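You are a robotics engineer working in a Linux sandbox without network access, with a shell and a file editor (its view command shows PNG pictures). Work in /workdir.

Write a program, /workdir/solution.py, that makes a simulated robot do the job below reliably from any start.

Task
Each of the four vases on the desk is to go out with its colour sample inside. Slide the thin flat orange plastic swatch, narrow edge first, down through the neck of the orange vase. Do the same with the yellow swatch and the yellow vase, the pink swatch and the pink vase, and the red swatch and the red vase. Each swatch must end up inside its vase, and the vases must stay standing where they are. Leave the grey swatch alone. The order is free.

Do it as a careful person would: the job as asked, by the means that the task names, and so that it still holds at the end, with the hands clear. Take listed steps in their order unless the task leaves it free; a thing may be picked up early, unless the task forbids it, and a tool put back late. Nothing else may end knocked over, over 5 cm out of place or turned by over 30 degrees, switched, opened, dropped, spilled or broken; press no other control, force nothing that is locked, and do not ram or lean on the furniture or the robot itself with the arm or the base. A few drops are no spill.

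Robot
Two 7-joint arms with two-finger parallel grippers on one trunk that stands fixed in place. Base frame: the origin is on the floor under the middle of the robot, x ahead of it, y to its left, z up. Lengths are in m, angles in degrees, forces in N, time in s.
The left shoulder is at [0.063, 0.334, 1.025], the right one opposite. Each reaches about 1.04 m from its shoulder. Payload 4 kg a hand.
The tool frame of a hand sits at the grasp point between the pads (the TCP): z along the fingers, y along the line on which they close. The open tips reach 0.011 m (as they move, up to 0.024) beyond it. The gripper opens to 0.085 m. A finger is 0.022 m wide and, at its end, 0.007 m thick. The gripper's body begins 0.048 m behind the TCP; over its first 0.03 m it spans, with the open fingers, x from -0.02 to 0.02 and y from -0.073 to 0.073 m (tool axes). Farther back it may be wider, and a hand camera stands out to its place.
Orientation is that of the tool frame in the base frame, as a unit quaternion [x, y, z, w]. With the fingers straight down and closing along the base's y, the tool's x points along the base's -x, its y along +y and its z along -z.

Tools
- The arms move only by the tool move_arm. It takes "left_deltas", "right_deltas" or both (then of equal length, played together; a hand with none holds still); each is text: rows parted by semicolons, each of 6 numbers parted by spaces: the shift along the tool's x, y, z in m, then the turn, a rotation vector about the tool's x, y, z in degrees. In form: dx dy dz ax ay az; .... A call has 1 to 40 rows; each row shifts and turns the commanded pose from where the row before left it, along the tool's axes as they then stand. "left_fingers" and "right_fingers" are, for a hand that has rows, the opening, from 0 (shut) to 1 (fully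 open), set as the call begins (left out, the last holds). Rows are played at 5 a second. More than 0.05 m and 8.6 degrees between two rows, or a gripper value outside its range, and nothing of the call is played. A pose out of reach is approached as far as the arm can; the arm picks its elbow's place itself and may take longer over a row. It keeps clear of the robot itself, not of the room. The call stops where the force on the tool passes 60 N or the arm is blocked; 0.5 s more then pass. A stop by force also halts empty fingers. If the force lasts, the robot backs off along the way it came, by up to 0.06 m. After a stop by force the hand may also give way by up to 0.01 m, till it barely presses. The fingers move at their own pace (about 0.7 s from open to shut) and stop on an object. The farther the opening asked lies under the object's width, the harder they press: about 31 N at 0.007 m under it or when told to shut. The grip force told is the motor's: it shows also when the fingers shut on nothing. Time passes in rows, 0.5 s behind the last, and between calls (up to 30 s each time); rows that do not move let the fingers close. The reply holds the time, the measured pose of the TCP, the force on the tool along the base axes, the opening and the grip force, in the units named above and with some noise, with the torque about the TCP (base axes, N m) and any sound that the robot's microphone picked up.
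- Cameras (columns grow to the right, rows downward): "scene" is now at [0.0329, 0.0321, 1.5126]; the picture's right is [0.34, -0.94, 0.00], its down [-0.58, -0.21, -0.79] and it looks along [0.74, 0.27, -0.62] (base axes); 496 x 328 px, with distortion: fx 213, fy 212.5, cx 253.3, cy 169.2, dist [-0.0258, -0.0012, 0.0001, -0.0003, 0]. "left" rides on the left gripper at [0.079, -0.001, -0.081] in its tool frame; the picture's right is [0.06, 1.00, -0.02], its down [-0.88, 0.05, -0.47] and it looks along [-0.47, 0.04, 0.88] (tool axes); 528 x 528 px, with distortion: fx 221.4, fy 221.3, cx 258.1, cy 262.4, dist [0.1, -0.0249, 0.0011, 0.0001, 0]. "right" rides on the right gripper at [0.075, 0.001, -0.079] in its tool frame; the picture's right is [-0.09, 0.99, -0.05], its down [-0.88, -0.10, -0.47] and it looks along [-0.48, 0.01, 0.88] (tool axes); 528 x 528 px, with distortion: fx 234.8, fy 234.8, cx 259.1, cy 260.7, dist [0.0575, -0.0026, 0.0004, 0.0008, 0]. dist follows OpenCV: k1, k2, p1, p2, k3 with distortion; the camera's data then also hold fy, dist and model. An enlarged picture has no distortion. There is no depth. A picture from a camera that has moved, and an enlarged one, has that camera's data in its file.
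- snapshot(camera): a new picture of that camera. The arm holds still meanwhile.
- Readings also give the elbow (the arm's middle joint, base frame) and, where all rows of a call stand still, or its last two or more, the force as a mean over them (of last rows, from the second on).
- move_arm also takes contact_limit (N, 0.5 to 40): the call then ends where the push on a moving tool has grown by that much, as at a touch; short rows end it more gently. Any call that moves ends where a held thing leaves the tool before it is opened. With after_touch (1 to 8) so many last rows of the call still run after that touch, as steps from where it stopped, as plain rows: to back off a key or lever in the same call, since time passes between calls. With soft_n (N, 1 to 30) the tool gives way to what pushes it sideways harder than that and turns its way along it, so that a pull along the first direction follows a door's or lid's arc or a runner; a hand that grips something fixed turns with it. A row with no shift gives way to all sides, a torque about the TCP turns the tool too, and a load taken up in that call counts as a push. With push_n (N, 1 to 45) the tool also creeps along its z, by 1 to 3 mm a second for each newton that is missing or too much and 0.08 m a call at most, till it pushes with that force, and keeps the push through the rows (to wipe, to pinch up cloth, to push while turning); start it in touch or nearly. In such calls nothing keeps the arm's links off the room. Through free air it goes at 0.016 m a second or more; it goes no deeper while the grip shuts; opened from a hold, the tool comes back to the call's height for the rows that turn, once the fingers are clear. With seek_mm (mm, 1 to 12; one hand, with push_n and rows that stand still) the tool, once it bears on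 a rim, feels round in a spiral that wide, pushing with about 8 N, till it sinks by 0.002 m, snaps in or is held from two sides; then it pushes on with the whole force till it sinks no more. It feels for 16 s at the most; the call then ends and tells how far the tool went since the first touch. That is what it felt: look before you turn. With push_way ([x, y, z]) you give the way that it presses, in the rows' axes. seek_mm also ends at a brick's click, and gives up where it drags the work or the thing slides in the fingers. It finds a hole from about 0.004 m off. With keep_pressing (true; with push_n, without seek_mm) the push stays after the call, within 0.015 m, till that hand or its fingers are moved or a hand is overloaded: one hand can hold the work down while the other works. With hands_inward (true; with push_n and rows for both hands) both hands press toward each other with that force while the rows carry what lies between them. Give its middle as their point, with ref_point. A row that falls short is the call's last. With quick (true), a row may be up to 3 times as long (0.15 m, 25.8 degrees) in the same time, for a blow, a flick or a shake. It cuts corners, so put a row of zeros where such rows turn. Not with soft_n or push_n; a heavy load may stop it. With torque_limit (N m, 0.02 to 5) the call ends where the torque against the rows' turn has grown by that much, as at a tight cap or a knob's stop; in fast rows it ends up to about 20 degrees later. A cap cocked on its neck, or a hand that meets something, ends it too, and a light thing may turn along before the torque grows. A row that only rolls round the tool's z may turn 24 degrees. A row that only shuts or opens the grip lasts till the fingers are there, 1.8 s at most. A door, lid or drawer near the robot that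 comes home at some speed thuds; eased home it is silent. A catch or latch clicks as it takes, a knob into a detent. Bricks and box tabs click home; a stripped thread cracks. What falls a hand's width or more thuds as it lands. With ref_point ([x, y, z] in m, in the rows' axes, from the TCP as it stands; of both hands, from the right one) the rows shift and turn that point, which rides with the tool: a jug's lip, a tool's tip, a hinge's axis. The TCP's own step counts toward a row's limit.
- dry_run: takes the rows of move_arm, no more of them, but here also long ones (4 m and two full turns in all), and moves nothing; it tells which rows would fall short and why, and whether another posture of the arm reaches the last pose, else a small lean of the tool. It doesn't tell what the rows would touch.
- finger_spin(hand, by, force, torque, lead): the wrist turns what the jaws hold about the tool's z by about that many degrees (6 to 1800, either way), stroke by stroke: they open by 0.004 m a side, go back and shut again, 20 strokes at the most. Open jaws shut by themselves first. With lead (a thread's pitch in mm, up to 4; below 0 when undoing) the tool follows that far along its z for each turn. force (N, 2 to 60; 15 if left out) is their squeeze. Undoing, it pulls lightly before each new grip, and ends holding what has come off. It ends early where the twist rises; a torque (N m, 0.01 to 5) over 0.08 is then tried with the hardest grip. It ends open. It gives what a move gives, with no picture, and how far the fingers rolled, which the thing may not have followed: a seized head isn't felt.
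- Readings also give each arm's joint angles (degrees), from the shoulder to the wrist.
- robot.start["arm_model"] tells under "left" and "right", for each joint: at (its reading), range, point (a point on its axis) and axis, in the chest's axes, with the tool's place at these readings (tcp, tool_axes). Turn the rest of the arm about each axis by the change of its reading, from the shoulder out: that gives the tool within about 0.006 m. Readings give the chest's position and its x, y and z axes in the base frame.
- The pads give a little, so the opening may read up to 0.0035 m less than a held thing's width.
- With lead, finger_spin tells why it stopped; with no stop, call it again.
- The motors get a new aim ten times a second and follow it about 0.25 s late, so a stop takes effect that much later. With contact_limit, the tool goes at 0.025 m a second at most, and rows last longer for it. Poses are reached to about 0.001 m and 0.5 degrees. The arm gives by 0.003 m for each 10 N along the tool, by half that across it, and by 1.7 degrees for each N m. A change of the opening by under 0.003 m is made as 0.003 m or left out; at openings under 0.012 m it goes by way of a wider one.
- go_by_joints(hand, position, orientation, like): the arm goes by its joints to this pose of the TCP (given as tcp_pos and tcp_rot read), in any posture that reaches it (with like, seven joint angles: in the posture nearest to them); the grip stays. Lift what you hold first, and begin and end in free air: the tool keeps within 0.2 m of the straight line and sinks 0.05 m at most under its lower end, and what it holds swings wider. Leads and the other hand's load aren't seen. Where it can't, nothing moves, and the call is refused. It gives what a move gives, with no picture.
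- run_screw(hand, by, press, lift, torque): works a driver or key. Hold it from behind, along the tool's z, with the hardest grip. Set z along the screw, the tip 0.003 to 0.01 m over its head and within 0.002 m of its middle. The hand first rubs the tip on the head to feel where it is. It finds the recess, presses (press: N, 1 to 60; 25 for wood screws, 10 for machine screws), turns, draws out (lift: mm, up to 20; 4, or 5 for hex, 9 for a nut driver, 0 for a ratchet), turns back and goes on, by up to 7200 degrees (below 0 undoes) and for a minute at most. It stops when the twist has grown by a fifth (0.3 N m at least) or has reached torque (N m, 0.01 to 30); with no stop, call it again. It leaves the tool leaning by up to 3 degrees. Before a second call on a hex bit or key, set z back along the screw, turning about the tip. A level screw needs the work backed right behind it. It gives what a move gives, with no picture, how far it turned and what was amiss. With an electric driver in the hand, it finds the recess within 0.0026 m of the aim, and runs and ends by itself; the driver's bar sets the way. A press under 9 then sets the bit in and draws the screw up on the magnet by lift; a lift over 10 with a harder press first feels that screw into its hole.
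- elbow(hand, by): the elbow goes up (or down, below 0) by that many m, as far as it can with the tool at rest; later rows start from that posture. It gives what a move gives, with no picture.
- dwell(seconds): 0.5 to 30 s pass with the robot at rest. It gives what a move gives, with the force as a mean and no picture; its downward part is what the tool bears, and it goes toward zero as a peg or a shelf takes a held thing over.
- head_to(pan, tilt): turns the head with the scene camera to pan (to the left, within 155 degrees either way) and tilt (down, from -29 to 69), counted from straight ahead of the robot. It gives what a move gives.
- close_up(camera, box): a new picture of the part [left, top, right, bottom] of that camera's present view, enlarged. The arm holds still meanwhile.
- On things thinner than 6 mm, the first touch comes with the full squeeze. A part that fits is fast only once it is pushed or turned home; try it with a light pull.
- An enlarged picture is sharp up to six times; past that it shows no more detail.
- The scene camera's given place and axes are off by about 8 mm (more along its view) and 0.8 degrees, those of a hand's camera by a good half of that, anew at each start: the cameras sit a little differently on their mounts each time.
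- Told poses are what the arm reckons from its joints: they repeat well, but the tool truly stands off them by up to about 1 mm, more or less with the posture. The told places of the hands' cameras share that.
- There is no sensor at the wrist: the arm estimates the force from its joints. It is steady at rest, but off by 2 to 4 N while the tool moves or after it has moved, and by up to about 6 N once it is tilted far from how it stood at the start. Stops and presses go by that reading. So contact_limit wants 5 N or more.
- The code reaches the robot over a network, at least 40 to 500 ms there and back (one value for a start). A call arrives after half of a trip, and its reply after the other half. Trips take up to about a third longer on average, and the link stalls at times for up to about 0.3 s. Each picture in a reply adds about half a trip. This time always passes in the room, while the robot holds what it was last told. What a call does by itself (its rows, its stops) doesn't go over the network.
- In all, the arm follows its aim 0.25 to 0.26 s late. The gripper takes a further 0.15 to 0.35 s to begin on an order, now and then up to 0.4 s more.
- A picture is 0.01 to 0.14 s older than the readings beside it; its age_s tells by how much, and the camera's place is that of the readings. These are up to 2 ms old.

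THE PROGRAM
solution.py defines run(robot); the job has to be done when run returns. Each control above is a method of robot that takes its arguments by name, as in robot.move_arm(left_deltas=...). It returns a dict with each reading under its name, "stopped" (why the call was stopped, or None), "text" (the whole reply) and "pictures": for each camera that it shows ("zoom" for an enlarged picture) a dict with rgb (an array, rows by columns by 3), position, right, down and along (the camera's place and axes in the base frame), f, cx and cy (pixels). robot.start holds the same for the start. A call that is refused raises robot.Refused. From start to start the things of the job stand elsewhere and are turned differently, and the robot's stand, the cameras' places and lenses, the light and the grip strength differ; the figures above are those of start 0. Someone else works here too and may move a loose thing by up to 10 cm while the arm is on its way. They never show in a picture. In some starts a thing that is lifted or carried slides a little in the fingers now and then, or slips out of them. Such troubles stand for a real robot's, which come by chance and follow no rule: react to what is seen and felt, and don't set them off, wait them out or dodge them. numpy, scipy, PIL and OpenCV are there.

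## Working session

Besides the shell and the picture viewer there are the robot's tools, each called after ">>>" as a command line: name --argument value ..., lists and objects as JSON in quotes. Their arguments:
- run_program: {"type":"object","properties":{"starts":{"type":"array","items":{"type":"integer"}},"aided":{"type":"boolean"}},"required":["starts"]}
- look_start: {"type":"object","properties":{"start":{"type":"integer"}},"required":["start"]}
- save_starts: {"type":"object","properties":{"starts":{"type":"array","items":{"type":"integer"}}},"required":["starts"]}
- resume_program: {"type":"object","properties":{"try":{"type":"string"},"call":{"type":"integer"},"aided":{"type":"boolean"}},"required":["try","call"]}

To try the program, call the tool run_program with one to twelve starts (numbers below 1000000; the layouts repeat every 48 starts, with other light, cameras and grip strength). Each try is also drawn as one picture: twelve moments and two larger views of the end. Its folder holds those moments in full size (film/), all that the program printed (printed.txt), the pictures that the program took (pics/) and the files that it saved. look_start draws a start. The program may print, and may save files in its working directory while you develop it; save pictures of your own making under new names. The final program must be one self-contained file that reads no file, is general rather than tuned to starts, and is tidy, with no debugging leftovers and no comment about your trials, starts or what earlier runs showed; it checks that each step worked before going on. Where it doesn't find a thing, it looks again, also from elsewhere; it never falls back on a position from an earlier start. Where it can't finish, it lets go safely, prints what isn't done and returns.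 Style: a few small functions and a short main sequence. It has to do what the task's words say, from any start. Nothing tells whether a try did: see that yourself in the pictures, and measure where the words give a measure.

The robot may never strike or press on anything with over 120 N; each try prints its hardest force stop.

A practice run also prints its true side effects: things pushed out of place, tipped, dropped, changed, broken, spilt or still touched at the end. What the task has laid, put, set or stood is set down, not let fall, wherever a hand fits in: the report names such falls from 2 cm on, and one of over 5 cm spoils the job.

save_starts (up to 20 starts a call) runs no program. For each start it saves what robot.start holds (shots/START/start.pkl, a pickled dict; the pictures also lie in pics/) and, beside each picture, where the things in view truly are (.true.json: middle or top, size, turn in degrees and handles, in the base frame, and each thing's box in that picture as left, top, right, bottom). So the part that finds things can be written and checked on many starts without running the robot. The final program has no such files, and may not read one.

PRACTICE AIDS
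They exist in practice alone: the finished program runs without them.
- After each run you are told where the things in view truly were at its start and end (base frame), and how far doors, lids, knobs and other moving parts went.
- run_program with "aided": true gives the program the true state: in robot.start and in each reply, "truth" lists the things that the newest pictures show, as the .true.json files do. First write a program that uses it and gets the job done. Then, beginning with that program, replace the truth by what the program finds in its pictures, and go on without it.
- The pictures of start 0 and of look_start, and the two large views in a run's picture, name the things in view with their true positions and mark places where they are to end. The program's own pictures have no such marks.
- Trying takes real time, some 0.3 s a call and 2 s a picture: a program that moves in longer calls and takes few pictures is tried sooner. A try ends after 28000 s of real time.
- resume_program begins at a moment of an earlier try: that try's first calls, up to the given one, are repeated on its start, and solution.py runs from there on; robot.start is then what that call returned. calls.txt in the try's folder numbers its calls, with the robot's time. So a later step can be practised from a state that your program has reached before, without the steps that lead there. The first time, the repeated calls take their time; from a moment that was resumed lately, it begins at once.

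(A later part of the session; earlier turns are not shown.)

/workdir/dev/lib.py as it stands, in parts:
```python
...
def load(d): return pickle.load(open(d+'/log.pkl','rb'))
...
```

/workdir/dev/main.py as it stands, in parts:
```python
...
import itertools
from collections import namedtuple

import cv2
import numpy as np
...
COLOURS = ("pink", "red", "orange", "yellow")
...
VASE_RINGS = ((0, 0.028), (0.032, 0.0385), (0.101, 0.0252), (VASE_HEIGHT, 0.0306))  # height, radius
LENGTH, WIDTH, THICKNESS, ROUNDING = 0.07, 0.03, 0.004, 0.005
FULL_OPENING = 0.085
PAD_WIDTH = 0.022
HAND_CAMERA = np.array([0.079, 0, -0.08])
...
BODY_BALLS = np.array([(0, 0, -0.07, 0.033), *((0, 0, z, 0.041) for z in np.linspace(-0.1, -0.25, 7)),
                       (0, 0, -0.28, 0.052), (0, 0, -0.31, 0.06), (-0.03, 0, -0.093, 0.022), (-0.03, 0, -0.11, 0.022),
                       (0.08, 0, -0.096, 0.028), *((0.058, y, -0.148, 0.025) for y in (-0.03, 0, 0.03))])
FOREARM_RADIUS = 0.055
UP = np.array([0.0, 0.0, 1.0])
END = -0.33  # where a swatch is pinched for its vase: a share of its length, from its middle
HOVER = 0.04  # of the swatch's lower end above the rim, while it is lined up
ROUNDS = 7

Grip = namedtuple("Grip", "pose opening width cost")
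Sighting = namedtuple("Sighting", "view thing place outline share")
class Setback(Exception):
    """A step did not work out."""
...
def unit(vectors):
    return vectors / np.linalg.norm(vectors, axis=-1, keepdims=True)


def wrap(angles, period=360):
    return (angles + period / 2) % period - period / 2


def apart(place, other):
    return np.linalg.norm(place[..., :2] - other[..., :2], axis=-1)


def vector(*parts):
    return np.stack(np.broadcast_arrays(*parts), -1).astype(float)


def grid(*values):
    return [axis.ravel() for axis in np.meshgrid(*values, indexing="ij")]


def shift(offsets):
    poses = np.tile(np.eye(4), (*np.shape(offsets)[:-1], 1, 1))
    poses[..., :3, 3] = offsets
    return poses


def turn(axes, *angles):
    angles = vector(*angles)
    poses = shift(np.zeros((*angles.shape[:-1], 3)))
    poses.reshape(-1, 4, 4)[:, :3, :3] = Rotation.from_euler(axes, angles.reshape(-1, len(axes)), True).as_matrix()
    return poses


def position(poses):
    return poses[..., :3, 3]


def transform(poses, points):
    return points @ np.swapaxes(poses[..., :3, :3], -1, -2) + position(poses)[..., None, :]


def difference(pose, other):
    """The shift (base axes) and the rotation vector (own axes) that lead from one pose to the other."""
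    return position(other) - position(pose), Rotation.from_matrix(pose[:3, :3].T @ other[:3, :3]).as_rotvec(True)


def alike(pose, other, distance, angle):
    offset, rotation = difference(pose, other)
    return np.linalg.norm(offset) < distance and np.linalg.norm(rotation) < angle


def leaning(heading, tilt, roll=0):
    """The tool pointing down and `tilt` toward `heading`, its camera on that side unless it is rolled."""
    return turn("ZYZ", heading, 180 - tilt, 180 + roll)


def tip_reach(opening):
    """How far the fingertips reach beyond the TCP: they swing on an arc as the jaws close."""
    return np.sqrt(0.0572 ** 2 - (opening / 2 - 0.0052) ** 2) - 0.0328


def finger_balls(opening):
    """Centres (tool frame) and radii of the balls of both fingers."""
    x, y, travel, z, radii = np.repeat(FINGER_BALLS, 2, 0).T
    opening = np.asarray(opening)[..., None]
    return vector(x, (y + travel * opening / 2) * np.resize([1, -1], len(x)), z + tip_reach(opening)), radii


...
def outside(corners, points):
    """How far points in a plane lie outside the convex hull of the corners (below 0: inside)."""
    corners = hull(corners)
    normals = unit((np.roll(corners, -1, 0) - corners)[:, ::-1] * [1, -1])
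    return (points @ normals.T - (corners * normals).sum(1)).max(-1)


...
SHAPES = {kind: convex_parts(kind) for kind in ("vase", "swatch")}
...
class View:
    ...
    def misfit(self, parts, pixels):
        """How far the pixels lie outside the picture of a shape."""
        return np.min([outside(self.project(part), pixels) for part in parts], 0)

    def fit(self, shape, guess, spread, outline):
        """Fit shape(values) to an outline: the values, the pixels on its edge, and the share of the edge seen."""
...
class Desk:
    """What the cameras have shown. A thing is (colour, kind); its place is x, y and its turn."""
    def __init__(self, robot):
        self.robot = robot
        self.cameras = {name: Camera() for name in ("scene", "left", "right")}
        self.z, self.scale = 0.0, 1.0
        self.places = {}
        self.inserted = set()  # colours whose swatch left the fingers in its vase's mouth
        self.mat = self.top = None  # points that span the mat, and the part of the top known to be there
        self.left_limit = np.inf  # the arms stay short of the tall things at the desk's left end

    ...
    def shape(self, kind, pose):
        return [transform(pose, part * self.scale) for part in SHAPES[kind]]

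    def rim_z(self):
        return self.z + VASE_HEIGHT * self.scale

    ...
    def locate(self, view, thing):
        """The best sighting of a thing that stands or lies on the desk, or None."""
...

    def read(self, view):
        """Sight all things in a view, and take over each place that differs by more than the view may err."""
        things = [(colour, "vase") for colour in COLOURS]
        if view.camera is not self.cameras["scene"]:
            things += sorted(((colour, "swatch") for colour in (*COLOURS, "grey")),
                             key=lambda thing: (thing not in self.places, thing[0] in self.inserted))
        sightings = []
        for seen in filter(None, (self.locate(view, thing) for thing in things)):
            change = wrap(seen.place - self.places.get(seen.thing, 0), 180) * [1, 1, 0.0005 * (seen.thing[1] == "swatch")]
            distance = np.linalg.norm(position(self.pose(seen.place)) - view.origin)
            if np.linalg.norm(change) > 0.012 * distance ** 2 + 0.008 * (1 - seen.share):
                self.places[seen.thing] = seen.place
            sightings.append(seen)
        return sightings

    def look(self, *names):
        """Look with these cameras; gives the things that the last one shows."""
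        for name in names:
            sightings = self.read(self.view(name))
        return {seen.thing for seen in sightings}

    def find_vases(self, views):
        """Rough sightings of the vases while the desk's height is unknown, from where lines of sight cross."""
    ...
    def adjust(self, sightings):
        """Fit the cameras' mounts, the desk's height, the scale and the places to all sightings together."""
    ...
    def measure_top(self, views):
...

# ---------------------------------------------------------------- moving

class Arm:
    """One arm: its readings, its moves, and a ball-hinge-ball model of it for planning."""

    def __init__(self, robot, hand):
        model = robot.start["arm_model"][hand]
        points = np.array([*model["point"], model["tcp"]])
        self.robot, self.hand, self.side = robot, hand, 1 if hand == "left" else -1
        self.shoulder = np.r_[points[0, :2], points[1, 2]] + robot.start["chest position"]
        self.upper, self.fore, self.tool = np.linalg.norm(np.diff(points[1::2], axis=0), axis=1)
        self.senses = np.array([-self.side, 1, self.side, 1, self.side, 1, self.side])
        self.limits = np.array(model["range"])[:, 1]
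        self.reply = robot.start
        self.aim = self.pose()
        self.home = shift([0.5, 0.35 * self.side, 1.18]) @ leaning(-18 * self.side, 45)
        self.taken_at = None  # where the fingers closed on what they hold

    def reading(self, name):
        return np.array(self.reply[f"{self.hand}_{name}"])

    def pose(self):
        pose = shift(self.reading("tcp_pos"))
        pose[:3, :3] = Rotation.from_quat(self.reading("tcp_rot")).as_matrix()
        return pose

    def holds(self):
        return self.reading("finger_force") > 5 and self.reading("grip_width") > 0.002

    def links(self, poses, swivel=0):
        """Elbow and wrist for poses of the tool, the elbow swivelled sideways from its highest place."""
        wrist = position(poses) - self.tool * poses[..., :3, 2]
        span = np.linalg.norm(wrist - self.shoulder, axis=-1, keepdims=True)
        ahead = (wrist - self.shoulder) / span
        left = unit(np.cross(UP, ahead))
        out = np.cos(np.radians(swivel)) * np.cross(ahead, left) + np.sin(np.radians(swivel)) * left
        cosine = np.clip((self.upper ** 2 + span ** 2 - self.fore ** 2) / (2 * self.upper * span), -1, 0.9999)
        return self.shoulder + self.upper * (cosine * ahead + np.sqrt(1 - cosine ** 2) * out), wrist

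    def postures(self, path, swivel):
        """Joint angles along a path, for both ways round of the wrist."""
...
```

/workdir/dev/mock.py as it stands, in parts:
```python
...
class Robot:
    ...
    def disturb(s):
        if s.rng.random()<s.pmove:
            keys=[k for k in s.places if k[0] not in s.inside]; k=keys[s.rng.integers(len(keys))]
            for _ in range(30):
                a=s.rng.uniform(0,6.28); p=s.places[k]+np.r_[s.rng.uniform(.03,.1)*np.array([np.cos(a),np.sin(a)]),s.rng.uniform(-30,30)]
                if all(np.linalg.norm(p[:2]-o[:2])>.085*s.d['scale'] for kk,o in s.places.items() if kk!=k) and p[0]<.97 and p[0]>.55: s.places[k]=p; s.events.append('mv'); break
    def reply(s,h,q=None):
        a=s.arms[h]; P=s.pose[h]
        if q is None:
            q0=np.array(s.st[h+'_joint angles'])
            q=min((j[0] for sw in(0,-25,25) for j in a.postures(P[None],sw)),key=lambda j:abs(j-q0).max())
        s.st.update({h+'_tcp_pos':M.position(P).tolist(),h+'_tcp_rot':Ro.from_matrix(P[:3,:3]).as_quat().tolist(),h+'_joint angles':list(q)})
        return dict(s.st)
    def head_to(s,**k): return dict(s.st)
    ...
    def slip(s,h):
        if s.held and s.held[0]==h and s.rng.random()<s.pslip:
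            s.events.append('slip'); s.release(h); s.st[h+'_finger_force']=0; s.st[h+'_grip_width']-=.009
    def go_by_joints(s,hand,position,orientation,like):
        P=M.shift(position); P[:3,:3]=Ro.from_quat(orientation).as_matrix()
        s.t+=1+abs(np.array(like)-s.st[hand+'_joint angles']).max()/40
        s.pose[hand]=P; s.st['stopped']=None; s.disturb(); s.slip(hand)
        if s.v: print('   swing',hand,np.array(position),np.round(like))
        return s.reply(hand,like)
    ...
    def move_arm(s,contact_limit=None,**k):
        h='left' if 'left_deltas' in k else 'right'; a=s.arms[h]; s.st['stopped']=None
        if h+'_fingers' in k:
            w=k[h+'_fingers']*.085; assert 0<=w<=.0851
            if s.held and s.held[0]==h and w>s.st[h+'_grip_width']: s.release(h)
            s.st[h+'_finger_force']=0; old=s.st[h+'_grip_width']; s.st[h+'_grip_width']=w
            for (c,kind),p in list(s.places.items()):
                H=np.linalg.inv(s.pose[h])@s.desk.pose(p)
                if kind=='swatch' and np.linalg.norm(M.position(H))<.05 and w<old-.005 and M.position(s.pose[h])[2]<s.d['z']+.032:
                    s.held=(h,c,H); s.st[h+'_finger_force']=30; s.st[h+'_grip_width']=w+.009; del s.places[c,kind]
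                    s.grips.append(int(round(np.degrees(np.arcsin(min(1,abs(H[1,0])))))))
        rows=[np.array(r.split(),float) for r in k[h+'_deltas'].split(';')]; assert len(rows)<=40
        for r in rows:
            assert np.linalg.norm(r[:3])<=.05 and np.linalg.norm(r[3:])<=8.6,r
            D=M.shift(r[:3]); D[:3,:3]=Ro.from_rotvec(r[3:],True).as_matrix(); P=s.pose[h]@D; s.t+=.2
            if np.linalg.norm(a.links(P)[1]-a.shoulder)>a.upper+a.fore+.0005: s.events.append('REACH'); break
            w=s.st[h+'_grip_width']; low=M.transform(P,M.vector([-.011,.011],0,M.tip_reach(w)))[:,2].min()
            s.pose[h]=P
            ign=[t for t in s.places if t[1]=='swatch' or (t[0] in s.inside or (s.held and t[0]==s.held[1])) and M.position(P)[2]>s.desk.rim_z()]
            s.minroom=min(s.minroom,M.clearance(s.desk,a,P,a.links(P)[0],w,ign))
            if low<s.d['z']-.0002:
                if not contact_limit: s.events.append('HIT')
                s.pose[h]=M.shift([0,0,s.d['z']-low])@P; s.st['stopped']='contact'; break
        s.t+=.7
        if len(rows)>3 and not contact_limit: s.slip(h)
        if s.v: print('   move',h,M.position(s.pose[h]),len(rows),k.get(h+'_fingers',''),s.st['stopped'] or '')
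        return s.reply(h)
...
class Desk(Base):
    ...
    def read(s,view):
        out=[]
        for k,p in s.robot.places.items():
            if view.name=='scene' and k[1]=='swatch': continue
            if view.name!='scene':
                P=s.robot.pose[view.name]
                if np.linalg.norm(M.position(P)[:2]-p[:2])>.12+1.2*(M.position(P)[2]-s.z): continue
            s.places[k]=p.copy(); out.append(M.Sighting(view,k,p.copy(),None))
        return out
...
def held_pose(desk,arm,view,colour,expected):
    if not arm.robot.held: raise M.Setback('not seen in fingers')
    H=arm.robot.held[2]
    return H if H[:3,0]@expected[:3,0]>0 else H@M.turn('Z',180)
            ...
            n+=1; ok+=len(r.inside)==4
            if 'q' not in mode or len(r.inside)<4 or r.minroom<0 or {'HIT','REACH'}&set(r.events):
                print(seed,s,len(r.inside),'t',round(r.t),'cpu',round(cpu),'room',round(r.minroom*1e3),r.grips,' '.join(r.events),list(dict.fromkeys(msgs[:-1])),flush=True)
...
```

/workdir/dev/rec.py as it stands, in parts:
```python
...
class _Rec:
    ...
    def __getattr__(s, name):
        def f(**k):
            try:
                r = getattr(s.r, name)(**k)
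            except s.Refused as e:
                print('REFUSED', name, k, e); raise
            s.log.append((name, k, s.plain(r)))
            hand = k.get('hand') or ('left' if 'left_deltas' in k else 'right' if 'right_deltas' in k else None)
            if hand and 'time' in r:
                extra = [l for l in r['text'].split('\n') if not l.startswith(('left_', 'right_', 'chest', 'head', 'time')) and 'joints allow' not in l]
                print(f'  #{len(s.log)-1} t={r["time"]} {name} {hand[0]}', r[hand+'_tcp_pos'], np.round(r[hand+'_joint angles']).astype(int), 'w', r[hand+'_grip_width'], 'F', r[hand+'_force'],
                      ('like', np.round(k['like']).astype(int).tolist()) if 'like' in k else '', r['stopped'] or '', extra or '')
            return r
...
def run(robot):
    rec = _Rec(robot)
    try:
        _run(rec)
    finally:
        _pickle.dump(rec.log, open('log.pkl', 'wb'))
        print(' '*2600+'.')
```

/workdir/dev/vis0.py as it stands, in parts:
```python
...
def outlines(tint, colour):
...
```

```bash
cd /workdir && cp dev/main.py dev/main_v2a.py && python3 - <<'EOF'
s=open('dev/main.py').read()
head=s[:s.index('# ---------------------------------------------------------------- moving')]
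old=head[head.index('    def read(self, view):'):head.index('    def look(self, *names):')]
new='''    def is_news(self, seen):
        """Whether a sighting fits the place known so far worse than the view's own errors explain."""
        if seen.thing not in self.places:
            return True
        misfits = seen.view.misfit(self.shape(seen.thing[1], self.pose(self.places[seen.thing])), seen.outline)
        return np.sqrt(np.mean(misfits ** 2)) * seen.share > 0.9

    def read(self, view):
        """Sight all things in a view and bring their places up to date."""
        things = [(colour, "vase") for colour in COLOURS]
        if view.camera is not self.cameras["scene"]:
            things += sorted(((colour, "swatch") for colour in (*COLOURS, "grey")),
                             key=lambda thing: (thing not in self.places, thing[0] in self.inserted))
        sightings = []
        for seen in filter(None, (self.locate(view, thing) for thing in things)):
            if self.is_news(seen):
                self.places[seen.thing] = seen.place
            sightings.append(seen)
        return sightings

'''
head=head.replace(old,new)
head=head.replace('''HOVER = 0.04  # of the swatch's lower end above the rim, while it is lined up
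ROUNDS = 7
''','''SEARCH_OFFSETS = np.array([(0, 0), (-0.08, 0.15), (-0.08, -0.15)])
ROUNDS, GRIPS_IN_A_ROW = 4, 4
''')
head=head.replace('''def leaning(heading''','''def euler(rotations):
    """The turns about z, y and z that make up the rotations."""
    (_, _, xz), (_, _, yz), (zx, zy, zz) = np.moveaxis(rotations, (-2, -1), (0, 1))
    return np.degrees(vector(np.arctan2(yz, xz), np.arccos(zz.clip(-1, 1)), np.arctan2(zy, -zx)))


def leaning(heading''')
head=head.replace('''        self.inserted = set()  # colours whose swatch left the fingers in its vase's mouth
''','''        self.inserted = set()  # colours whose swatch was last held in its vase's mouth
        self.tried = []  # poses of the grips tried so far
''')
tail='''# ---------------------------------------------------------------- moving

class Arm:
    """One arm: its readings, its moves, and for planning a ball-hinge-ball model of it with the elbow up."""

    def __init__(self, robot, hand):
        model = robot.start["arm_model"][hand]
        points = np.array([*model["point"], model["tcp"]])
        self.robot, self.hand, self.side = robot, hand, 1 if hand == "left" else -1
        self.shoulder = np.r_[points[0, :2], points[1, 2]] + robot.start["chest position"]
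        self.upper, self.fore, self.tool = np.linalg.norm(np.diff(points[1::2], axis=0), axis=1)
        self.limits = np.array(model["range"])[:, 1]
        self.reply = robot.start
        self.aim = self.pose()
        self.home = shift([0.5, 0.35 * self.side, 1.18]) @ leaning(-18 * self.side, 45)

    def reading(self, name):
        return np.array(self.reply[f"{self.hand}_{name}"])

    def pose(self):
        pose = shift(self.reading("tcp_pos"))
        pose[:3, :3] = Rotation.from_quat(self.reading("tcp_rot")).as_matrix()
        return pose

    def holds(self):
        return self.reading("finger_force") > 5 and self.reading("grip_width") > 0.002

    def links(self, poses):
        """Elbow and wrist for poses of the tool."""
        wrist = position(poses) - self.tool * poses[..., :3, 2]
        span = np.linalg.norm(wrist - self.shoulder, axis=-1, keepdims=True)
        ahead = (wrist - self.shoulder) / span
        cosine = np.clip((self.upper ** 2 + span ** 2 - self.fore ** 2) / (2 * self.upper * span), -1, 0.9999)
        upward = unit(UP - ahead[..., 2:] * ahead)
        return self.shoulder + self.upper * (cosine * ahead + np.sqrt(1 - cosine ** 2) * upward), wrist

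    def joints(self, poses):
        elbow, wrist = self.links(poses)
        upper, fore = unit(elbow - self.shoulder), unit(wrist - elbow)
        hinge = unit(np.cross(upper, fore))
        ahead = np.cross(hinge, UP)
        first = np.degrees(vector(np.arctan2(ahead[..., 1], ahead[..., 0]), np.arctan2((upper * ahead).sum(-1), upper[..., 2]),
                                  0, np.arccos((upper * fore).sum(-1))))
        last = euler(np.stack([np.cross(hinge, fore), hinge, fore], -2) @ poses[..., :3, :3])
        return np.concatenate([first, wrap(last + [0, 0, 180])], -1)

    def sweeps(self, goals):
        """Paths from the present pose to the goals along which all joints turn evenly."""
        angles = np.linspace(self.joints(self.aim), self.joints(goals), 13).T
        wrist = (shift(self.shoulder) @ turn("ZYZ", *angles[:3]) @ shift(self.upper * UP)
                 @ turn("Y", angles[3]) @ shift(self.fore * UP))
        return wrist @ turn("ZYZ", angles[4], angles[5], angles[6] + 180) @ shift(self.tool * UP)

    def raised(self, poses, z):
        """The poses lifted to the height z, and drawn in toward the shoulder as far as the reach demands."""
        poses = shift(vector(0, 0, np.maximum(z - position(poses)[..., 2], 0))) @ poses
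        x, y, up = np.moveaxis(self.links(poses)[1] - self.shoulder, -1, 0)
        allowed = np.sqrt(np.maximum((self.upper + self.fore - 0.02) ** 2 - up ** 2, 0))
        excess = np.maximum(1 - allowed / np.hypot(x, y), 0)
        return shift(vector(-excess * x, -excess * y, 0)) @ poses

    def follow(self, *path, step=0.04, **options):
        """Go straight from pose to pose; tells whether the tool got to the last."""
        rows = []
        for start, end in zip([self.aim, *path], path):
            offset, rotation = difference(start, end)
            count = 1 + int(max(np.linalg.norm(offset) / step, np.linalg.norm(rotation) / 8))
            turned = Rotation.from_rotvec(np.outer(np.arange(count) / count, rotation), True)
            rows += [np.r_[along, rotation] / count for along in turned.inv().apply(offset @ start[:3, :3])]
        rows = [" ".join(f"{value:.6f}" for value in row) for row in (*rows, np.zeros(6))]
        for first in range(0, len(rows), 40):
            self.reply = self.robot.move_arm(**{f"{self.hand}_deltas": "; ".join(rows[first:first + 40])}, **options)
            if self.reply["stopped"]:
                break
        arrived = not self.reply["stopped"] and alike(self.pose(), path[-1], 0.005, 2)
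        self.aim = path[-1] if arrived else self.pose()
        return arrived

    def move(self, *path, **options):
        """Follow a path that has to be gone to its end, and with what is held."""
        held = self.holds()
        arrived = self.follow(*path, **options)
        if held and not self.holds():
            raise Setback("the swatch slipped out")
        if not arrived:
            raise Setback(f"the arm fell short ({self.reply['stopped'] or 'out of reach'})")

    def touch_down(self, depth):
        """Sink slowly by up to this depth; tells whether something was met."""
        self.follow(shift(-depth * UP) @ self.aim, step=0.0015, contact_limit=6)
        return bool(self.reply["stopped"])

    def set_jaws(self, opening):
        self.follow(self.aim, **{f"{self.hand}_fingers": float(min(opening / FULL_OPENING, 1))})


# ---------------------------------------------------------------- planning

def clearance(desk, arm, poses, opening, ignore=(), held=None):
    """The least room round hand, forearm and held swatch (given in the tool frame), for each pose."""
    fingers, finger_radii = finger_balls(opening)
    body = transform(poses, BODY_BALLS[:, :3])
    balls = [(transform(poses, fingers), finger_radii), (body, BODY_BALLS[:, 3]),
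             (np.linspace(*arm.links(poses), 6, axis=-2), np.full(6, FOREARM_RADIUS))]
    if held is not None:
        spine = vector(np.linspace(-1, 1, 3) * (LENGTH - WIDTH) / 2 * desk.scale, 0, 0)
        balls.append((transform(poses @ held, spine), np.full(3, 0.6 * WIDTH * desk.scale)))
    centres, radii = np.concatenate([b[0] for b in balls], -2), np.concatenate([b[1] for b in balls])
    x, y, z = np.moveaxis(centres, -1, 0)
    gaps = [np.maximum(desk.left_limit - y, 0.55 - x), arm.side * y + 0.25]
    girth = desk.scale * np.interp((z - desk.z) / desk.scale, *np.transpose(VASE_RINGS[1::2]))
    for thing, place in desk.places.items():
        if thing in ignore:
            continue
        if thing[1] == "vase":
            gaps.append(np.hypot(np.maximum(apart(centres, place) - girth, 0), np.maximum(z - desk.rim_z(), 0)))
        else:
            beyond = abs(transform(np.linalg.inv(desk.pose(place)), centres))
            beyond -= desk.scale * np.array([LENGTH / 2, WIDTH / 2, THICKNESS])
            gaps.append(3 * np.linalg.norm(np.maximum(beyond, 0), axis=-1) - 2 * radii + 0.005)  # may pass closer
    return np.minimum((np.min(gaps, 0) - radii).min(-1), (body[..., 2] - BODY_BALLS[:, 3]).min(-1) - desk.z)


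def shortfall(values, least, ample):
    """0 where the values are ample all along a path, 1 where one is the least allowed, and inf under that."""
    lack = np.maximum(ample - values.min(-1), 0) / (ample - least)
    return np.where(lack > 1, np.inf, lack ** 2)


def path_cost(desk, arm, paths, opening, ignore=(), held=None):
    """Grows as a path passes close to things, stretches the arm, straightens the wrist or nears a joint's end."""
    spare = arm.upper + arm.fore - np.linalg.norm(arm.links(paths)[1] - arm.shoulder, axis=-1)
    joints = np.unwrap(arm.joints(paths), period=360, axis=-2)
    return (9 * shortfall(clearance(desk, arm, paths, opening, ignore, held), 0.006, 0.03)
            + 3 * shortfall(spare, 0.004, 0.02) + 3 * shortfall(joints[..., 5], 5, 22)
            + 3 * shortfall((arm.limits - abs(joints)).min(-1), 6, 20) + 3 * shortfall(-abs(joints).max(-1), -165, -115))


def descents(desk, arm, poses):
    """Straight paths from above the vases down to the poses."""
    return np.linspace(arm.raised(poses, desk.rim_z() + 0.08), poses, 7, axis=-3)


def grips(desk, arm, colour, places, skews, tilts, offsets):
    """Ways to pinch a swatch with the pads' lower corners on the desk, with their costs.

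    The hand leans by a tilt toward the swatch's length turned by a skew; the pads close at an offset
    (a share of the length) from the middle. At a skew of 90 degrees they close on the two ends.
    """
    end, skew, tilt, offset = grid((0, 180), skews, tilts, offsets)
    slant = np.radians(abs(skew) % 90)
    width = desk.scale * np.where(skew == 90, LENGTH, WIDTH)
    needed = width / np.cos(slant) + PAD_WIDTH * np.tan(slant)
    opening = np.minimum(needed + 0.016, FULL_OPENING)
    spot = desk.pose(places)[..., None, :, :] @ turn("Z", end) @ shift(vector(offset * LENGTH * desk.scale, 0, 0))
    poses = spot @ leaning(skew, tilt) @ shift(vector(PAD_WIDTH / 2 * np.sign(tilt), 0, -tip_reach(width)))
    cost = path_cost(desk, arm, descents(desk, arm, poses), opening[:, None], [(colour, "swatch")])
    cost += ((tilt - 30) / 25) ** 2 + abs(offset) + 4 * slant ** 2 + 8 * shortfall((opening - needed)[:, None], 0.003, 0.016)
    cost += sum(3 * (np.linalg.norm((poses - tried) * [1, 1, 1, 10], axis=(-2, -1)) < 0.3) for tried in desk.tried)
    if desk.mat is not None:
        pads = transform(spot @ turn("Z", skew), vector(0, np.outer(opening / 2 + 0.008, (-1, 1)), 0))
        on_mat = outside(desk.mat, pads[..., :2]) < 0.004
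        cost += 8 * (on_mat[..., 0] != on_mat[..., 1]) * (outside(desk.mat, places[..., None, :2]) > -0.004)
    cost[..., abs(offset) > np.interp(abs(skew), (0, 50), (0.45, 0.05))] = np.inf  # a pad would slide off the corner
    return Grip(poses, opening, width, cost)


def end_grips(desk, arm, colour, places):
    """Grips at one end, from which the swatch can be hung upright."""
    return grips(desk, arm, colour, places, [0], np.arange(15, 56, 5), [END])


def shifting_grips(desk, arm, colour, place):
    return grips(desk, arm, colour, place, (-50, -35, -18, 0, 18, 35, 50, 90), np.arange(-25, 56, 5),
                 np.linspace(-0.3, 0.3, 5))


def best_grips(choice, count):
    return [Grip(*(field[index] for field in choice)) for index in np.argsort(choice.cost)[:count]
            if np.isfinite(choice.cost[index])]


def as_held(desk, colour, grip):
    """The swatch's pose in the tool frame after a grip at its end, its x pointing to the free end."""
    heading = np.degrees(np.arctan2(grip.pose[1, 0], grip.pose[0, 0]))
    return np.linalg.inv(grip.pose) @ desk.pose(np.r_[desk.places[colour, "swatch"][:2], heading])


def entries(desk, arm, colour, held):
    """Ways into the vase from all round, with their costs.

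    Each begins beside the vase, with the hand steep enough for its camera to see all of it, turns the
    swatch upright over the mouth, and lowers it till the fingers near the rim.
    """
    from_lower_end = np.linalg.inv(held @ shift(desk.scale * np.array([LENGTH / 2, 0, THICKNESS / 2])))
    fingers, radii = finger_balls(WIDTH * desk.scale)
    lowest = (transform(from_lower_end, fingers)[:, 0] + radii).max() + 0.004
    slant = min(90, 40 + np.degrees(np.arcsin(held[2, 0])))
    aside, height, pitch = np.transpose([(0.05, 0.04, slant), (0, 0.01, 90), (0, lowest / 2, 90), (0, lowest, 90)])
    mouth = shift(np.r_[desk.places[colour, "vase"][:2], desk.rim_z()]) @ turn("Z", np.arange(0, 360, 15)[:, None])
    paths = mouth @ shift(vector(aside, 0, height)) @ turn("Y", pitch) @ from_lower_end
    return paths, path_cost(desk, arm, paths, WIDTH * desk.scale + 0.012, [(colour, "vase")])


def handy_places(desk, arm, colour):
    """Free places near a swatch, off the mat's edge, where it could be gripped at its end; with their costs."""
    x, y, yaw = grid(np.arange(-0.21, 0.13, 0.03), np.arange(-0.21, 0.22, 0.03), np.arange(-50, 51, 25))
    places = vector(x, y, yaw) + desk.places[colour, "swatch"] * [1, 1, 0]
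    free = outside(desk.top, places[:, :2]) < 0.01
    if desk.mat is not None:
        free &= abs(outside(desk.mat, places[:, :2])) > 0.55 * LENGTH * desk.scale
    for thing, other in desk.places.items():
        if thing != (colour, "swatch"):
            free &= apart(places, other) > 1.15 * LENGTH * desk.scale
    if not free.any():
        raise Setback("there is no free place to shift the swatch to")
    return places[free], end_grips(desk, arm, colour, places[free]).cost.min(-1) + 8 * np.hypot(x, y)[free]


def plan_shift(desk, arm, colour, grip, places, costs):
    """The cost and the path of the best way, low or over the vases, to take the swatch to one of the places."""
    best = np.argsort(costs)[:80]
    start, places = desk.places[colour, "swatch"], places[best]
    held = np.linalg.inv(grip.pose) @ desk.pose(start)
    turns = wrap(places[:, 2] - start[2], 180)
    stages = np.linspace(start, np.column_stack([places[:, :2], start[2] + turns]), 7, axis=1)
    low = shift(0.015 * UP) @ desk.pose(stages) @ np.linalg.inv(held)
    up, down = descents(desk, arm, low[:, 0])[:, ::-1], descents(desk, arm, low[:, -1])
    high = np.concatenate([up, arm.raised(low[:, 2:-1:2], position(up)[0, -1, 2]), down], 1)
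    costs = costs[best] + abs(turns) / 90 + path_cost(desk, arm, down, grip.opening, [(colour, "swatch")])
    swatches = [thing for thing in desk.places if thing[1] == "swatch"]
    return min((option for paths, extra in ((low, 0), (high, 5))
                for option in zip(costs + extra + path_cost(desk, arm, paths[:, 1:], grip.width, swatches, held), paths)),
               key=lambda option: option[0])


def nearer_arm(desk, arms, colour):
    return min(arms, key=lambda arm: apart(arm.shoulder, desk.places[colour, "vase"]))


def plan_grip(desk, arms, colour):
    """The arm and the grip to take, and whether the swatch can go into its vase with that grip."""
    place = desk.places[colour, "swatch"]
    options = [(grip.cost + entries(desk, arm, colour, as_held(desk, colour, grip))[1].min(), arm, grip, True)
               for arm in arms for grip in best_grips(end_grips(desk, arm, colour, place), 5)]
    if all(cost > 6 for cost, *_ in options):
        handy = handy_places(desk, nearer_arm(desk, arms, colour), colour)
        options += [(3 + grip.cost + plan_shift(desk, arm, colour, grip, *handy)[0] / 3, arm, grip, False)
                    for arm in arms for grip in best_grips(shifting_grips(desk, arm, colour, place), 20)]
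    cost, *plan = min(options, key=lambda option: option[0], default=[np.inf])
    if np.isinf(cost):
        raise Setback("the swatch can't be gripped where it lies")
    return plan


# ---------------------------------------------------------------- steps

def travel(desk, arm, goals, costs=0, held=None):
    """Swing to the goal that costs least with the way to it, arching over what is in the way; gives its index."""
    sweeps = arm.sweeps(goals)
    arches = np.array([[0], [0.06], [0.14]])
    rise = arches[..., None] * np.sqrt(1 - np.linspace(-1, 1, sweeps.shape[1]) ** 2)
    routes = arm.raised(sweeps, position(sweeps)[..., 2] + rise)[:, :, 1:]
    room = clearance(desk, arm, routes[:, :, :-1], arm.reading("grip_width"), held=held)
    costs = costs + 10 * arches + 12 * shortfall(room, 0, 0.045) + abs(arm.joints(goals) - arm.joints(arm.aim)).sum(-1) / 150
    if held is not None:  # should the swatch slip out, it is to land on the desk and not in a vase
        track = position(routes @ held)[..., :2]
        costs += outside(desk.top, track).max(-1).clip(0) / 0.015
        costs += sum(12 * shortfall(apart(track, place), 0, 0.07) for thing, place in desk.places.items() if thing[1] == "vase")
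    if np.isinf(costs.min()):
        raise Setback("the arm has no clear way")
    arch, index = np.unravel_index(np.argmin(costs), costs.shape)
    arm.move(*routes[arch, index, :-1], goals[index])
    return index


def park(desk, *arms):
    for arm in arms:
        if not alike(arm.aim, arm.home, 0.01, 3):
            travel(desk, arm, arm.home[None])


def views_of(desk, arm, spot):
    """Pictures of a spot on the desk by the hand's camera, from the right, the left and straight above."""
    for heading, tilt, roll, ahead in ((30, 30, -40, 0), (-30, 30, 40, 0), (0, 22, 0, 0.05)):
        tool = leaning(heading, tilt, roll)
        sight, camera = transform(tool, np.array([(-0.25, 0, 1), HAND_CAMERA]))
        pose = shift(np.r_[spot[0] + ahead, spot[1], desk.z] + sight * 0.42 / sight[2] - camera) @ tool
        try:
            travel(desk, arm, arm.raised(pose, 0)[None])
        except Setback:
            continue
        yield desk.view(arm.hand)


def overview(desk, arms):
    """Find the vases, and with them the desk's height, from afar; gives the views that showed them."""
    park(desk, *arms)
    for ahead, pan in ((0, 0), (-0.08, 10), (0.05, -10)):
        desk.robot.head_to(pan=pan, tilt=45)
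        for arm in arms:
            arm.follow(shift([ahead, 0, 0]) @ arm.home)
        views = [desk.view(name) for name in desk.cameras]
        sightings = desk.find_vases(views)
        if len(desk.places) >= 3:
            desk.adjust(sightings)
            return views
    raise Setback("the vases were not found")


def survey(desk, arms):
    """Measure the desk and the things on it, from afar and then closely from several sides."""
    views = overview(desk, arms)
    sightings = [seen for view in views for seen in desk.read(view)]
    desk.measure_top(views)
    for offset in SEARCH_OFFSETS:
        for arm in arms:
            own = sorted(desk.places.values(), key=lambda place: -arm.side * place[1])[:len(desk.places) // 2]
            for view in views_of(desk, arm, np.mean(own, 0)[:2] + offset):
                sightings += desk.read(view)
            park(desk, arm)
        if all(thing in desk.places for thing in itertools.product(COLOURS, SHAPES)):
            break
    desk.adjust(sightings)
    desk.measure_top(views[1:])


def search(desk, arm, colour):
    """Look for a swatch on the desk: from where the hand is, round the spot under it, and farther off."""
    swatch = (colour, "swatch")
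    desk.places.pop(swatch, None)
    if swatch in desk.look("scene", arm.hand):
        return
    spots = [desk.places[colour, "vase"]] if colour in desk.inserted else position(arm.aim)[:2] + SEARCH_OFFSETS
    for spot in spots:
        for view in views_of(desk, arm, spot):
            if any(seen.thing == swatch for seen in desk.read(view)):
                return


def approach(desk, arm, colour, grip):
    """Come down over the swatch, looking again on the way; gives the grip as the last look corrects it."""
    swatch = (colour, "swatch")
    travel(desk, arm, descents(desk, arm, grip.pose)[:1])
    for height in (0.035, 0.01):
        before = desk.places[swatch]
        if swatch not in desk.look("scene", arm.hand) and height < 0.02:
            raise Setback("the swatch is not where it was")
        now = np.r_[desk.places[swatch][:2], before[2] + wrap(desk.places[swatch][2] - before[2], 180)]
        pose = desk.pose(now) @ np.linalg.inv(desk.pose(before)) @ grip.pose
        way = np.linspace(shift(position(arm.aim - pose)) @ pose, pose, 7)
        if not alike(pose, grip.pose, 0.012, 8) or clearance(desk, arm, way, grip.opening, [swatch]).min() < 0.003:
            raise Setback("things have moved")
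        grip = grip._replace(pose=pose)
        arm.set_jaws(grip.opening)
        arm.move(pose + (way[0] - pose) * height / position(way[0] - pose)[2], step=height / 1.5)
    return grip


def pinch(arm, grip):
    """Feel for the surface with the open fingers, then close them just clear of it."""
    arm.move(shift(0.008 * UP) @ grip.pose)
    if not arm.touch_down(0.03):
        raise Setback("the desk was not felt")
    growth = (tip_reach(grip.width) - tip_reach(arm.reading("grip_width"))) * -grip.pose[2, 2]
    arm.move(shift((position(arm.aim - grip.pose)[2] + growth + 0.0006) * UP) @ grip.pose)
    arm.set_jaws(grip.width - 0.009)
    if not arm.holds():
        raise Setback("the fingers missed the swatch")


def shift_swatch(desk, arms, arm, colour, grip):
    """Carry the gripped swatch to just over a place where it can be gripped at its end."""
    desk.look("scene", arm.hand)
    cost, path = plan_shift(desk, arm, colour, grip, *handy_places(desk, nearer_arm(desk, arms, colour), colour))
    if np.isinf(cost):
        raise Setback("there is no way to a handy place")
    arm.move(*path, step=0.02)


def held_pose(desk, arm, view, colour, taken):
    """The held swatch's pose in the tool frame: as it was taken, but slid and turned as the hand's camera shows."""
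    def moved(along, across, pitch, yaw):
        return taken @ shift(pivot) @ turn("YZ", pitch, yaw) @ shift([along, across, 0] - pivot)

    tool, pivot = arm.pose(), vector(END * LENGTH * desk.scale, 0, 0)
    half = arm.reading("grip_width") / 2
    pads = [transform(tool, vector(*grid((-PAD_WIDTH / 2, PAD_WIDTH / 2), (side * half, side * (half + 0.01)),
                                         (-0.03, tip_reach(2 * half))))) for side in (-1, 1)]
    outline = np.vstack([np.empty((0, 2)), *view.outlines[colour]])
    outline = outline[(view.misfit(pads, outline) > 5) & (view.misfit(desk.shape("swatch", tool @ taken), outline) < 30)]
    values, _, share = view.fit(lambda values: desk.shape("swatch", tool @ moved(*values)), np.zeros(4),
                                (0.005, 0.002, 3, 3), outline)
    return moved(*values * [1, 0, 1, 1]) if share > 0.35 else taken


def line_up(desk, arm, colour, taken):
    """Bring the swatch beside its vase, where the hand's camera shows both; gives the way in from there."""
    held = taken
    paths, costs = entries(desk, arm, colour, held)
    for _ in range(3):
        side = travel(desk, arm, paths[:, 0], costs, held)
        desk.look("scene")
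        view = desk.view(arm.hand)
        in_sight = any(seen.thing == (colour, "vase") for seen in desk.read(view))
        held = held_pose(desk, arm, view, colour, taken)
        paths, costs = entries(desk, arm, colour, held)
        if in_sight and np.isfinite(costs[side]) and alike(arm.aim, paths[side, 0], 0.03, 20):
            return paths[side]
    raise Setback("the swatch could not be lined up with the vase")


def insert(desk, arm, colour, grip):
    """Lift the gripped swatch, slide it down through the neck and let go."""
    vase, taken = (colour, "vase"), as_held(desk, colour, grip)
    del desk.places[colour, "swatch"]
    arm.move(descents(desk, arm, arm.aim)[0])
    for _ in range(3):
        _, over_mouth, _, in_neck = line_up(desk, arm, colour, taken)
        target = desk.places[vase]
        desk.inserted.add(colour)
        arm.move(over_mouth, step=0.015)
        entered = arm.follow(in_neck, step=0.004, contact_limit=7)
        desk.look("scene", arm.hand)
        if entered and apart(desk.places[vase], target) < 0.01:
            arm.set_jaws(grip.width + 0.012)
        arm.move(shift(0.02 * UP) @ over_mouth, step=0.02)
        if not arm.holds():
            return
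    raise Setback("the swatch did not go into the neck")


def withdraw(desk, arm, grip):
    """Set down what is still held, from high up where it was taken, and rise clear with open fingers."""
    if arm.holds() and position(arm.aim - grip.pose)[2] > 0.04:
        down = descents(desk, arm, grip.pose)
        arm.follow(*arm.raised(arm.sweeps(down[:1])[0], desk.rim_z() + 0.15), down[0], down[-2])
    if arm.holds():
        arm.touch_down(0.05)
        arm.follow(shift(0.0005 * UP) @ arm.aim)
        arm.set_jaws(grip.width + 0.014)
    arm.follow(descents(desk, arm, arm.aim)[0])
    arm.set_jaws(FULL_OPENING)


def handle(desk, arms, colour):
    """Grip a swatch once, to put it into its vase or else to shift it, and see whether it is left on the desk."""
    arm, grip, fit_for_vase = plan_grip(desk, arms, colour)
    park(desk, *(other for other in arms if other is not arm))
    desk.tried.append(grip.pose)
    try:
        grip = approach(desk, arm, colour, grip)
        pinch(arm, grip)
        desk.inserted.discard(colour)
        if fit_for_vase:
            insert(desk, arm, colour, grip)
        else:
            shift_swatch(desk, arms, arm, colour, grip)
    finally:
        withdraw(desk, arm, grip)
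        search(desk, arm, colour)


def run(robot):
    desk, arms = Desk(robot), [Arm(robot, "left"), Arm(robot, "right")]
    try:
        survey(desk, arms)
        for _, colour, _ in itertools.product(range(ROUNDS), COLOURS, range(GRIPS_IN_A_ROW)):
            if (colour, "swatch") in desk.places and (colour, "vase") in desk.places:
                try:
                    handle(desk, arms, colour)
                except Setback as setback:
                    print(f"{colour}: {setback}")
        park(desk, *arms)
    except (Setback, robot.Refused) as trouble:
        print(f"Stopped: {trouble}")
    left = [colour for colour in COLOURS if colour not in desk.inserted or (colour, "swatch") in desk.places]
    print(f"Not in their vases: {', '.join(left)}" if left else "All four swatches are in their vases.")
'''
open('dev/main.py','w').write(head+tail)
m=open('dev/mock.py').read()
m=m.replace('''            q0=np.array(s.st[h+'_joint angles'])
            q=min((j[0] for sw in(0,-25,25) for j in a.postures(P[None],sw)),key=lambda j:abs(j-q0).max())
''','''            q=a.joints(P)
''').replace('M.Sighting(view,k,p.copy(),None)','M.Sighting(view,k,p.copy(),None,1)')
m=m.replace("M.clearance(s.desk,a,P,a.links(P)[0],w,ign))","M.clearance(s.desk,a,P,w,ign))\n            if (a.limits-abs(a.joints(P))).min()<1 and s.t>20 and 'LIMIT' not in s.events: s.events.append('LIMIT')")
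m=m.replace("{'HIT','REACH'}","{'HIT','REACH','LIMIT'}").replace("    if not arm.robot.held: raise M.Setback('not seen in fingers')","    if not arm.robot.held: return expected")
m=m.replace("        if len(rows)>3 and not contact_limit: s.slip(h)","        if len(rows)>3 and not contact_limit: s.slip(h)\n        if len(rows)>12 and not contact_limit and s.t>60 and M.position(s.pose[h])[2]>s.desk.rim_z()+.07: s.disturb()")
open('dev/mock.py','w').write(m)
r=open('dev/rec.py').read()
r=r.replace("print('REFUSED', name, k, e)","print('REFUSED', name, str(e)[:200])")
open('dev/rec.py','w').write(r)
EOF
export OMP_NUM_THREADS=1; (python3 dev/mock.py - [0] "range(0,18)" > /tmp/a.txt 2>&1 & python3 dev/mock.py - [0] "range(18,36)" > /tmp/b.txt 2>&1; wait); cat /tmp/a.txt /tmp/b.txt | cut -c1-220
```

```text
0 0 4 t 364 cpu 9 room 23 [0, 0, 0, 0, 90, 0] in in in in []
Traceback (most recent call last):
  File "/workdir/dev/mock.py", line 110, in <module>
    d=copy.deepcopy(D[s]); rng=np.random.default_rng(seed*100+s)
                    ~^^^
KeyError: 1
0 18 4 t 397 cpu 10 room 14 [18, 0, 18, 0, 0, 0, 0] in in in in []
Traceback (most recent call last):
  File "/workdir/dev/mock.py", line 110, in <module>
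    d=copy.deepcopy(D[s]); rng=np.random.default_rng(seed*100+s)
                    ~^^^
KeyError: 19
```

```bash
cd /workdir && cat dev/mkdesks.py; export OMP_NUM_THREADS=1; (python3 dev/mock.py - [0] > /tmp/a.txt 2>&1 & python3 dev/mock.py - [1] > /tmp/b.txt 2>&1; wait); cat /tmp/a.txt /tmp/b.txt | cut -c1-220
```

```text
import sys,time; sys.path.insert(0,'dev')
from lib import *
import main as M
out={}
for d in sorted(glob.glob('runs/00[78]*')):
    log=load(d); desk=M.Desk(None)
    V=[M.View(desk.cameras[cam],p) for i,cam,zoom,p in pics(log) if (cam!='scene')!=zoom and i<21]
    S=desk.find_vases(V[:3]); desk.adjust(S)
    desk.adjust(sum([desk.read(v) for v in V],[])); desk.measure_top(V[1:3])
    st={k:v for k,v in log[0][2].items() if k not in('pictures','truth')}
    out[int(d.split('start')[1])]=dict(start=st,places=desk.places,z=desk.z,scale=desk.scale,mat=desk.mat)
pickle.dump(out,open('dev/desks.pkl','wb'))
0 17 4 t 295 cpu 1 room 21 [0, 0, 0, 0] in in in in []
0 0 4 t 364 cpu 9 room 23 [0, 0, 0, 0, 90, 0] in in in in []
0 10 4 t 355 cpu 6 room 19 [0, 18, 0, 0, 0, 0] in in in in []
0 12 4 t 402 cpu 11 room 17 [90, 0, 90, 0, 0, 0, 0] in in in in []
0 13 4 t 294 cpu 1 room 22 [0, 0, 0, 0] in in in in []
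0 14 3 t 305 cpu 24 room 23 [0, 0, 0, 18, 0] in in in ["red: the swatch can't be gripped where it lies"]
0 18 4 t 397 cpu 10 room 14 [18, 0, 18, 0, 0, 0, 0] in in in in []
0 20 4 t 330 cpu 4 room 29 [0, 0, 0, 0, 0] in in in in []
0 22 4 t 402 cpu 9 room 14 [0, 0, 0, 18, 0, 35, 0] in in in in []
0 24 4 t 331 cpu 3 room 22 [0, 0, 0, 0, 0] in in in in []
0 28 4 t 386 cpu 12 room 9 [90, 0, 90, 0, 90, 0, 0] in in in in []
0 3 4 t 326 cpu 4 room 15 [0, 18, 0, 0, 0] in in in in []
0 8 4 t 354 cpu 7 room 19 [0, 18, 0, 0, 90, 0] in in in in []
12 of 13
1 17 4 t 328 cpu 6 room 14 [0, 0, 90, 0, 0] in in in in []
1 0 4 t 322 cpu 4 room 24 [0, 18, 0, 0, 0] in in in in []
1 10 4 t 326 cpu 3 room 13 [0, 35, 0, 0, 0] in in in in []
1 12 4 t 331 cpu 4 room 12 [0, 18, 0, 0, 0] in in in in []
1 13 4 t 325 cpu 4 room 27 [0, 0, 0, 90, 0] in in in in []
1 14 4 t 400 cpu 9 room 8 [0, 18, 0, 35, 0, 35, 0] in in in in []
1 18 4 t 395 cpu 8 room 9 [0, 18, 0, 90, 0, 35, 0] in in in in []
1 20 4 t 325 cpu 4 room 18 [0, 0, 0, 0, 0] in in in in []
1 22 4 t 396 cpu 8 room 14 [0, 0, 0, 35, 0, 0, 0] in in in in []
1 24 4 t 356 cpu 6 room 27 [0, 18, 0, 0, 0, 0] in in in in []
1 28 4 t 419 cpu 15 room 9 [18, 0, 90, 0, 90, 0, 0, 0] in in in in []
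1 3 4 t 358 cpu 8 room 20 [18, 0, 0, 0, 0, 0] in in in in []
1 8 4 t 357 cpu 7 room 15 [0, 18, 0, 90, 0, 0] in in in in []
13 of 13
```

```bash
cd /workdir && cat > /tmp/p.py <<'EOF'
import sys,json; sys.path.insert(0,'dev')
from lib import *
import main as M
np.set_printoptions(suppress=True,linewidth=200,precision=2)
class R: pass
rows=[]
for s in range(36):
    r=R(); r.start=pickle.load(open(f'shots/{s}/start.pkl','rb')); desk=M.Desk(None)
    rim=[t for c in('left','right','scene') for t in json.load(open(f'shots/{s}/pics/000_{c}.true.json'))['things'] if 'vase' in t['name']][0]['foot_top_z'][1]
    for h in('left','right'):
        a=M.Arm(r,h); P=a.sweeps(a.home[None])[0]
        assert np.allclose(P[0],a.aim,atol=1e-6) and np.allclose(P[-1],a.home,atol=1e-6)
        rows.append([*(M.position(a.aim)*[1,a.side,1]),M.position(P)[:,2].min()-rim,(M.position(P)[:,1]*a.side).min(),np.linalg.norm(a.links(a.aim)[0]-a.reading('elbow')),*a.joints(a.aim)[[0,1,3,4,5]],abs(a.joints(a.aim)[6]),abs(a.joints(a.aim)[6]*a.side-a.reading('joint angles')[6])])
print('x y z lowest-rim ymin elbowoff j1 j2 j4 j5 j6 |j7| j7diff'); print(np.percentile(rows,[0,10,50,90,100],0))
EOF
OMP_NUM_THREADS=1 python3 /tmp/p.py
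```

```text
x y z lowest-rim ymin elbowoff j1 j2 j4 j5 j6 |j7| j7diff
[[  0.29   0.09   1.04   0.18   0.09   0.   -47.62  -2.48  63.3   -0.15  75.95 132.38   0.01]
 [  0.3    0.13   1.07   0.19   0.13   0.   -45.67   1.04  72.87  -0.08  81.3  134.32   0.16]
 [  0.4    0.21   1.13   0.24   0.21   0.02 -27.89   6.82  80.26   0.    89.76 151.95   3.59]
 [  0.46   0.58   1.2    0.3    0.35   0.09  22.27  17.55  89.73   0.03 101.17 165.49  14.38]
 [  0.52   0.6    1.23   0.31   0.35   0.18  29.6   26.94  95.45   0.25 107.74 177.83  31.1 ]]
```

```bash
cd /workdir && python3 - <<'EOF'
s=open('dev/main.py').read()
s=s.replace('''    def follow(self, *path, step=0.04, **options):''','''    def unwind(self):
        """Go home by the joints, into the posture of the model."""
        like = self.joints(self.home) * [-self.side, 1, self.side, 1, self.side, 1, self.side]
        with suppress(self.robot.Refused):
            self.reply = self.robot.go_by_joints(hand=self.hand, position=position(self.home).tolist(), like=like.tolist(),
                                                 orientation=Rotation.from_matrix(self.home[:3, :3]).as_quat().tolist())
        self.aim = self.pose()

    def follow(self, *path, step=0.04, **options):''')
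s=s.replace('from collections import namedtuple\n','from collections import namedtuple\nfrom contextlib import suppress\n')
s=s.replace('''    park(desk, *arms)
    for ahead, pan in''','''    for arm in arms:
        arm.unwind()
    park(desk, *arms)
    for ahead, pan in''')
open('dev/main.py','w').write(s)
r=open('dev/rec.py').read()
r=r.replace("""('like', np.round(k['like']).astype(int).tolist()) if 'like' in k else '', ""","""'n', len(k.get(hand+'_deltas','').split(';')), """)
r=r.replace("""        _pickle.dump(rec.log""","""        _pickle.dump(rec.log""")
r+='''
_held_pose = held_pose
def held_pose(desk, arm, view, colour, taken):
    h = _held_pose(desk, arm, view, colour, taken)
    o, a = difference(np.eye(4), np.linalg.inv(taken) @ h)
    print('  HELD', colour, 'tilt', round(np.degrees(np.arcsin(taken[2, 0]))), np.round(o * 1e3, 1), np.round(a, 1))
    return h
_plan_grip = plan_grip
def plan_grip(desk, arms, colour):
    arm, g, final = p = _plan_grip(desk, arms, colour)
    print('PLAN', colour, arm.hand, 'final' if final else 'shift', np.round(desk.places[colour, 'swatch'], 3), 'cost', round(float(g.cost), 1), 'euler', np.round(euler(g.pose[:3, :3])), 'w', round(g.width, 3), 'open', round(g.opening, 3))
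    return p
'''
open('dev/rec.py','w').write(r)
EOF
OMP_NUM_THREADS=1 python3 dev/mock.py ms [2] [0,3,12] | cut -c1-250; cat dev/main.py dev/rec.py > solution.py
```

```text
2 0 4 t 347 cpu 4 room -53 [0, 0, 18, 0, 0, 0] slip FALL in mv mv in mv in in ['pink: the swatch slipped out']
2 3 4 t 347 cpu 7 room 15 [18, 0, 0, 0, 0, 0] in slip in in mv in mv ['red: the swatch slipped out']
2 12 4 t 428 cpu 12 room 12 [90, 0, 50, 0, 35, 0, 18, 0] in in in mv in []
3 of 3
```

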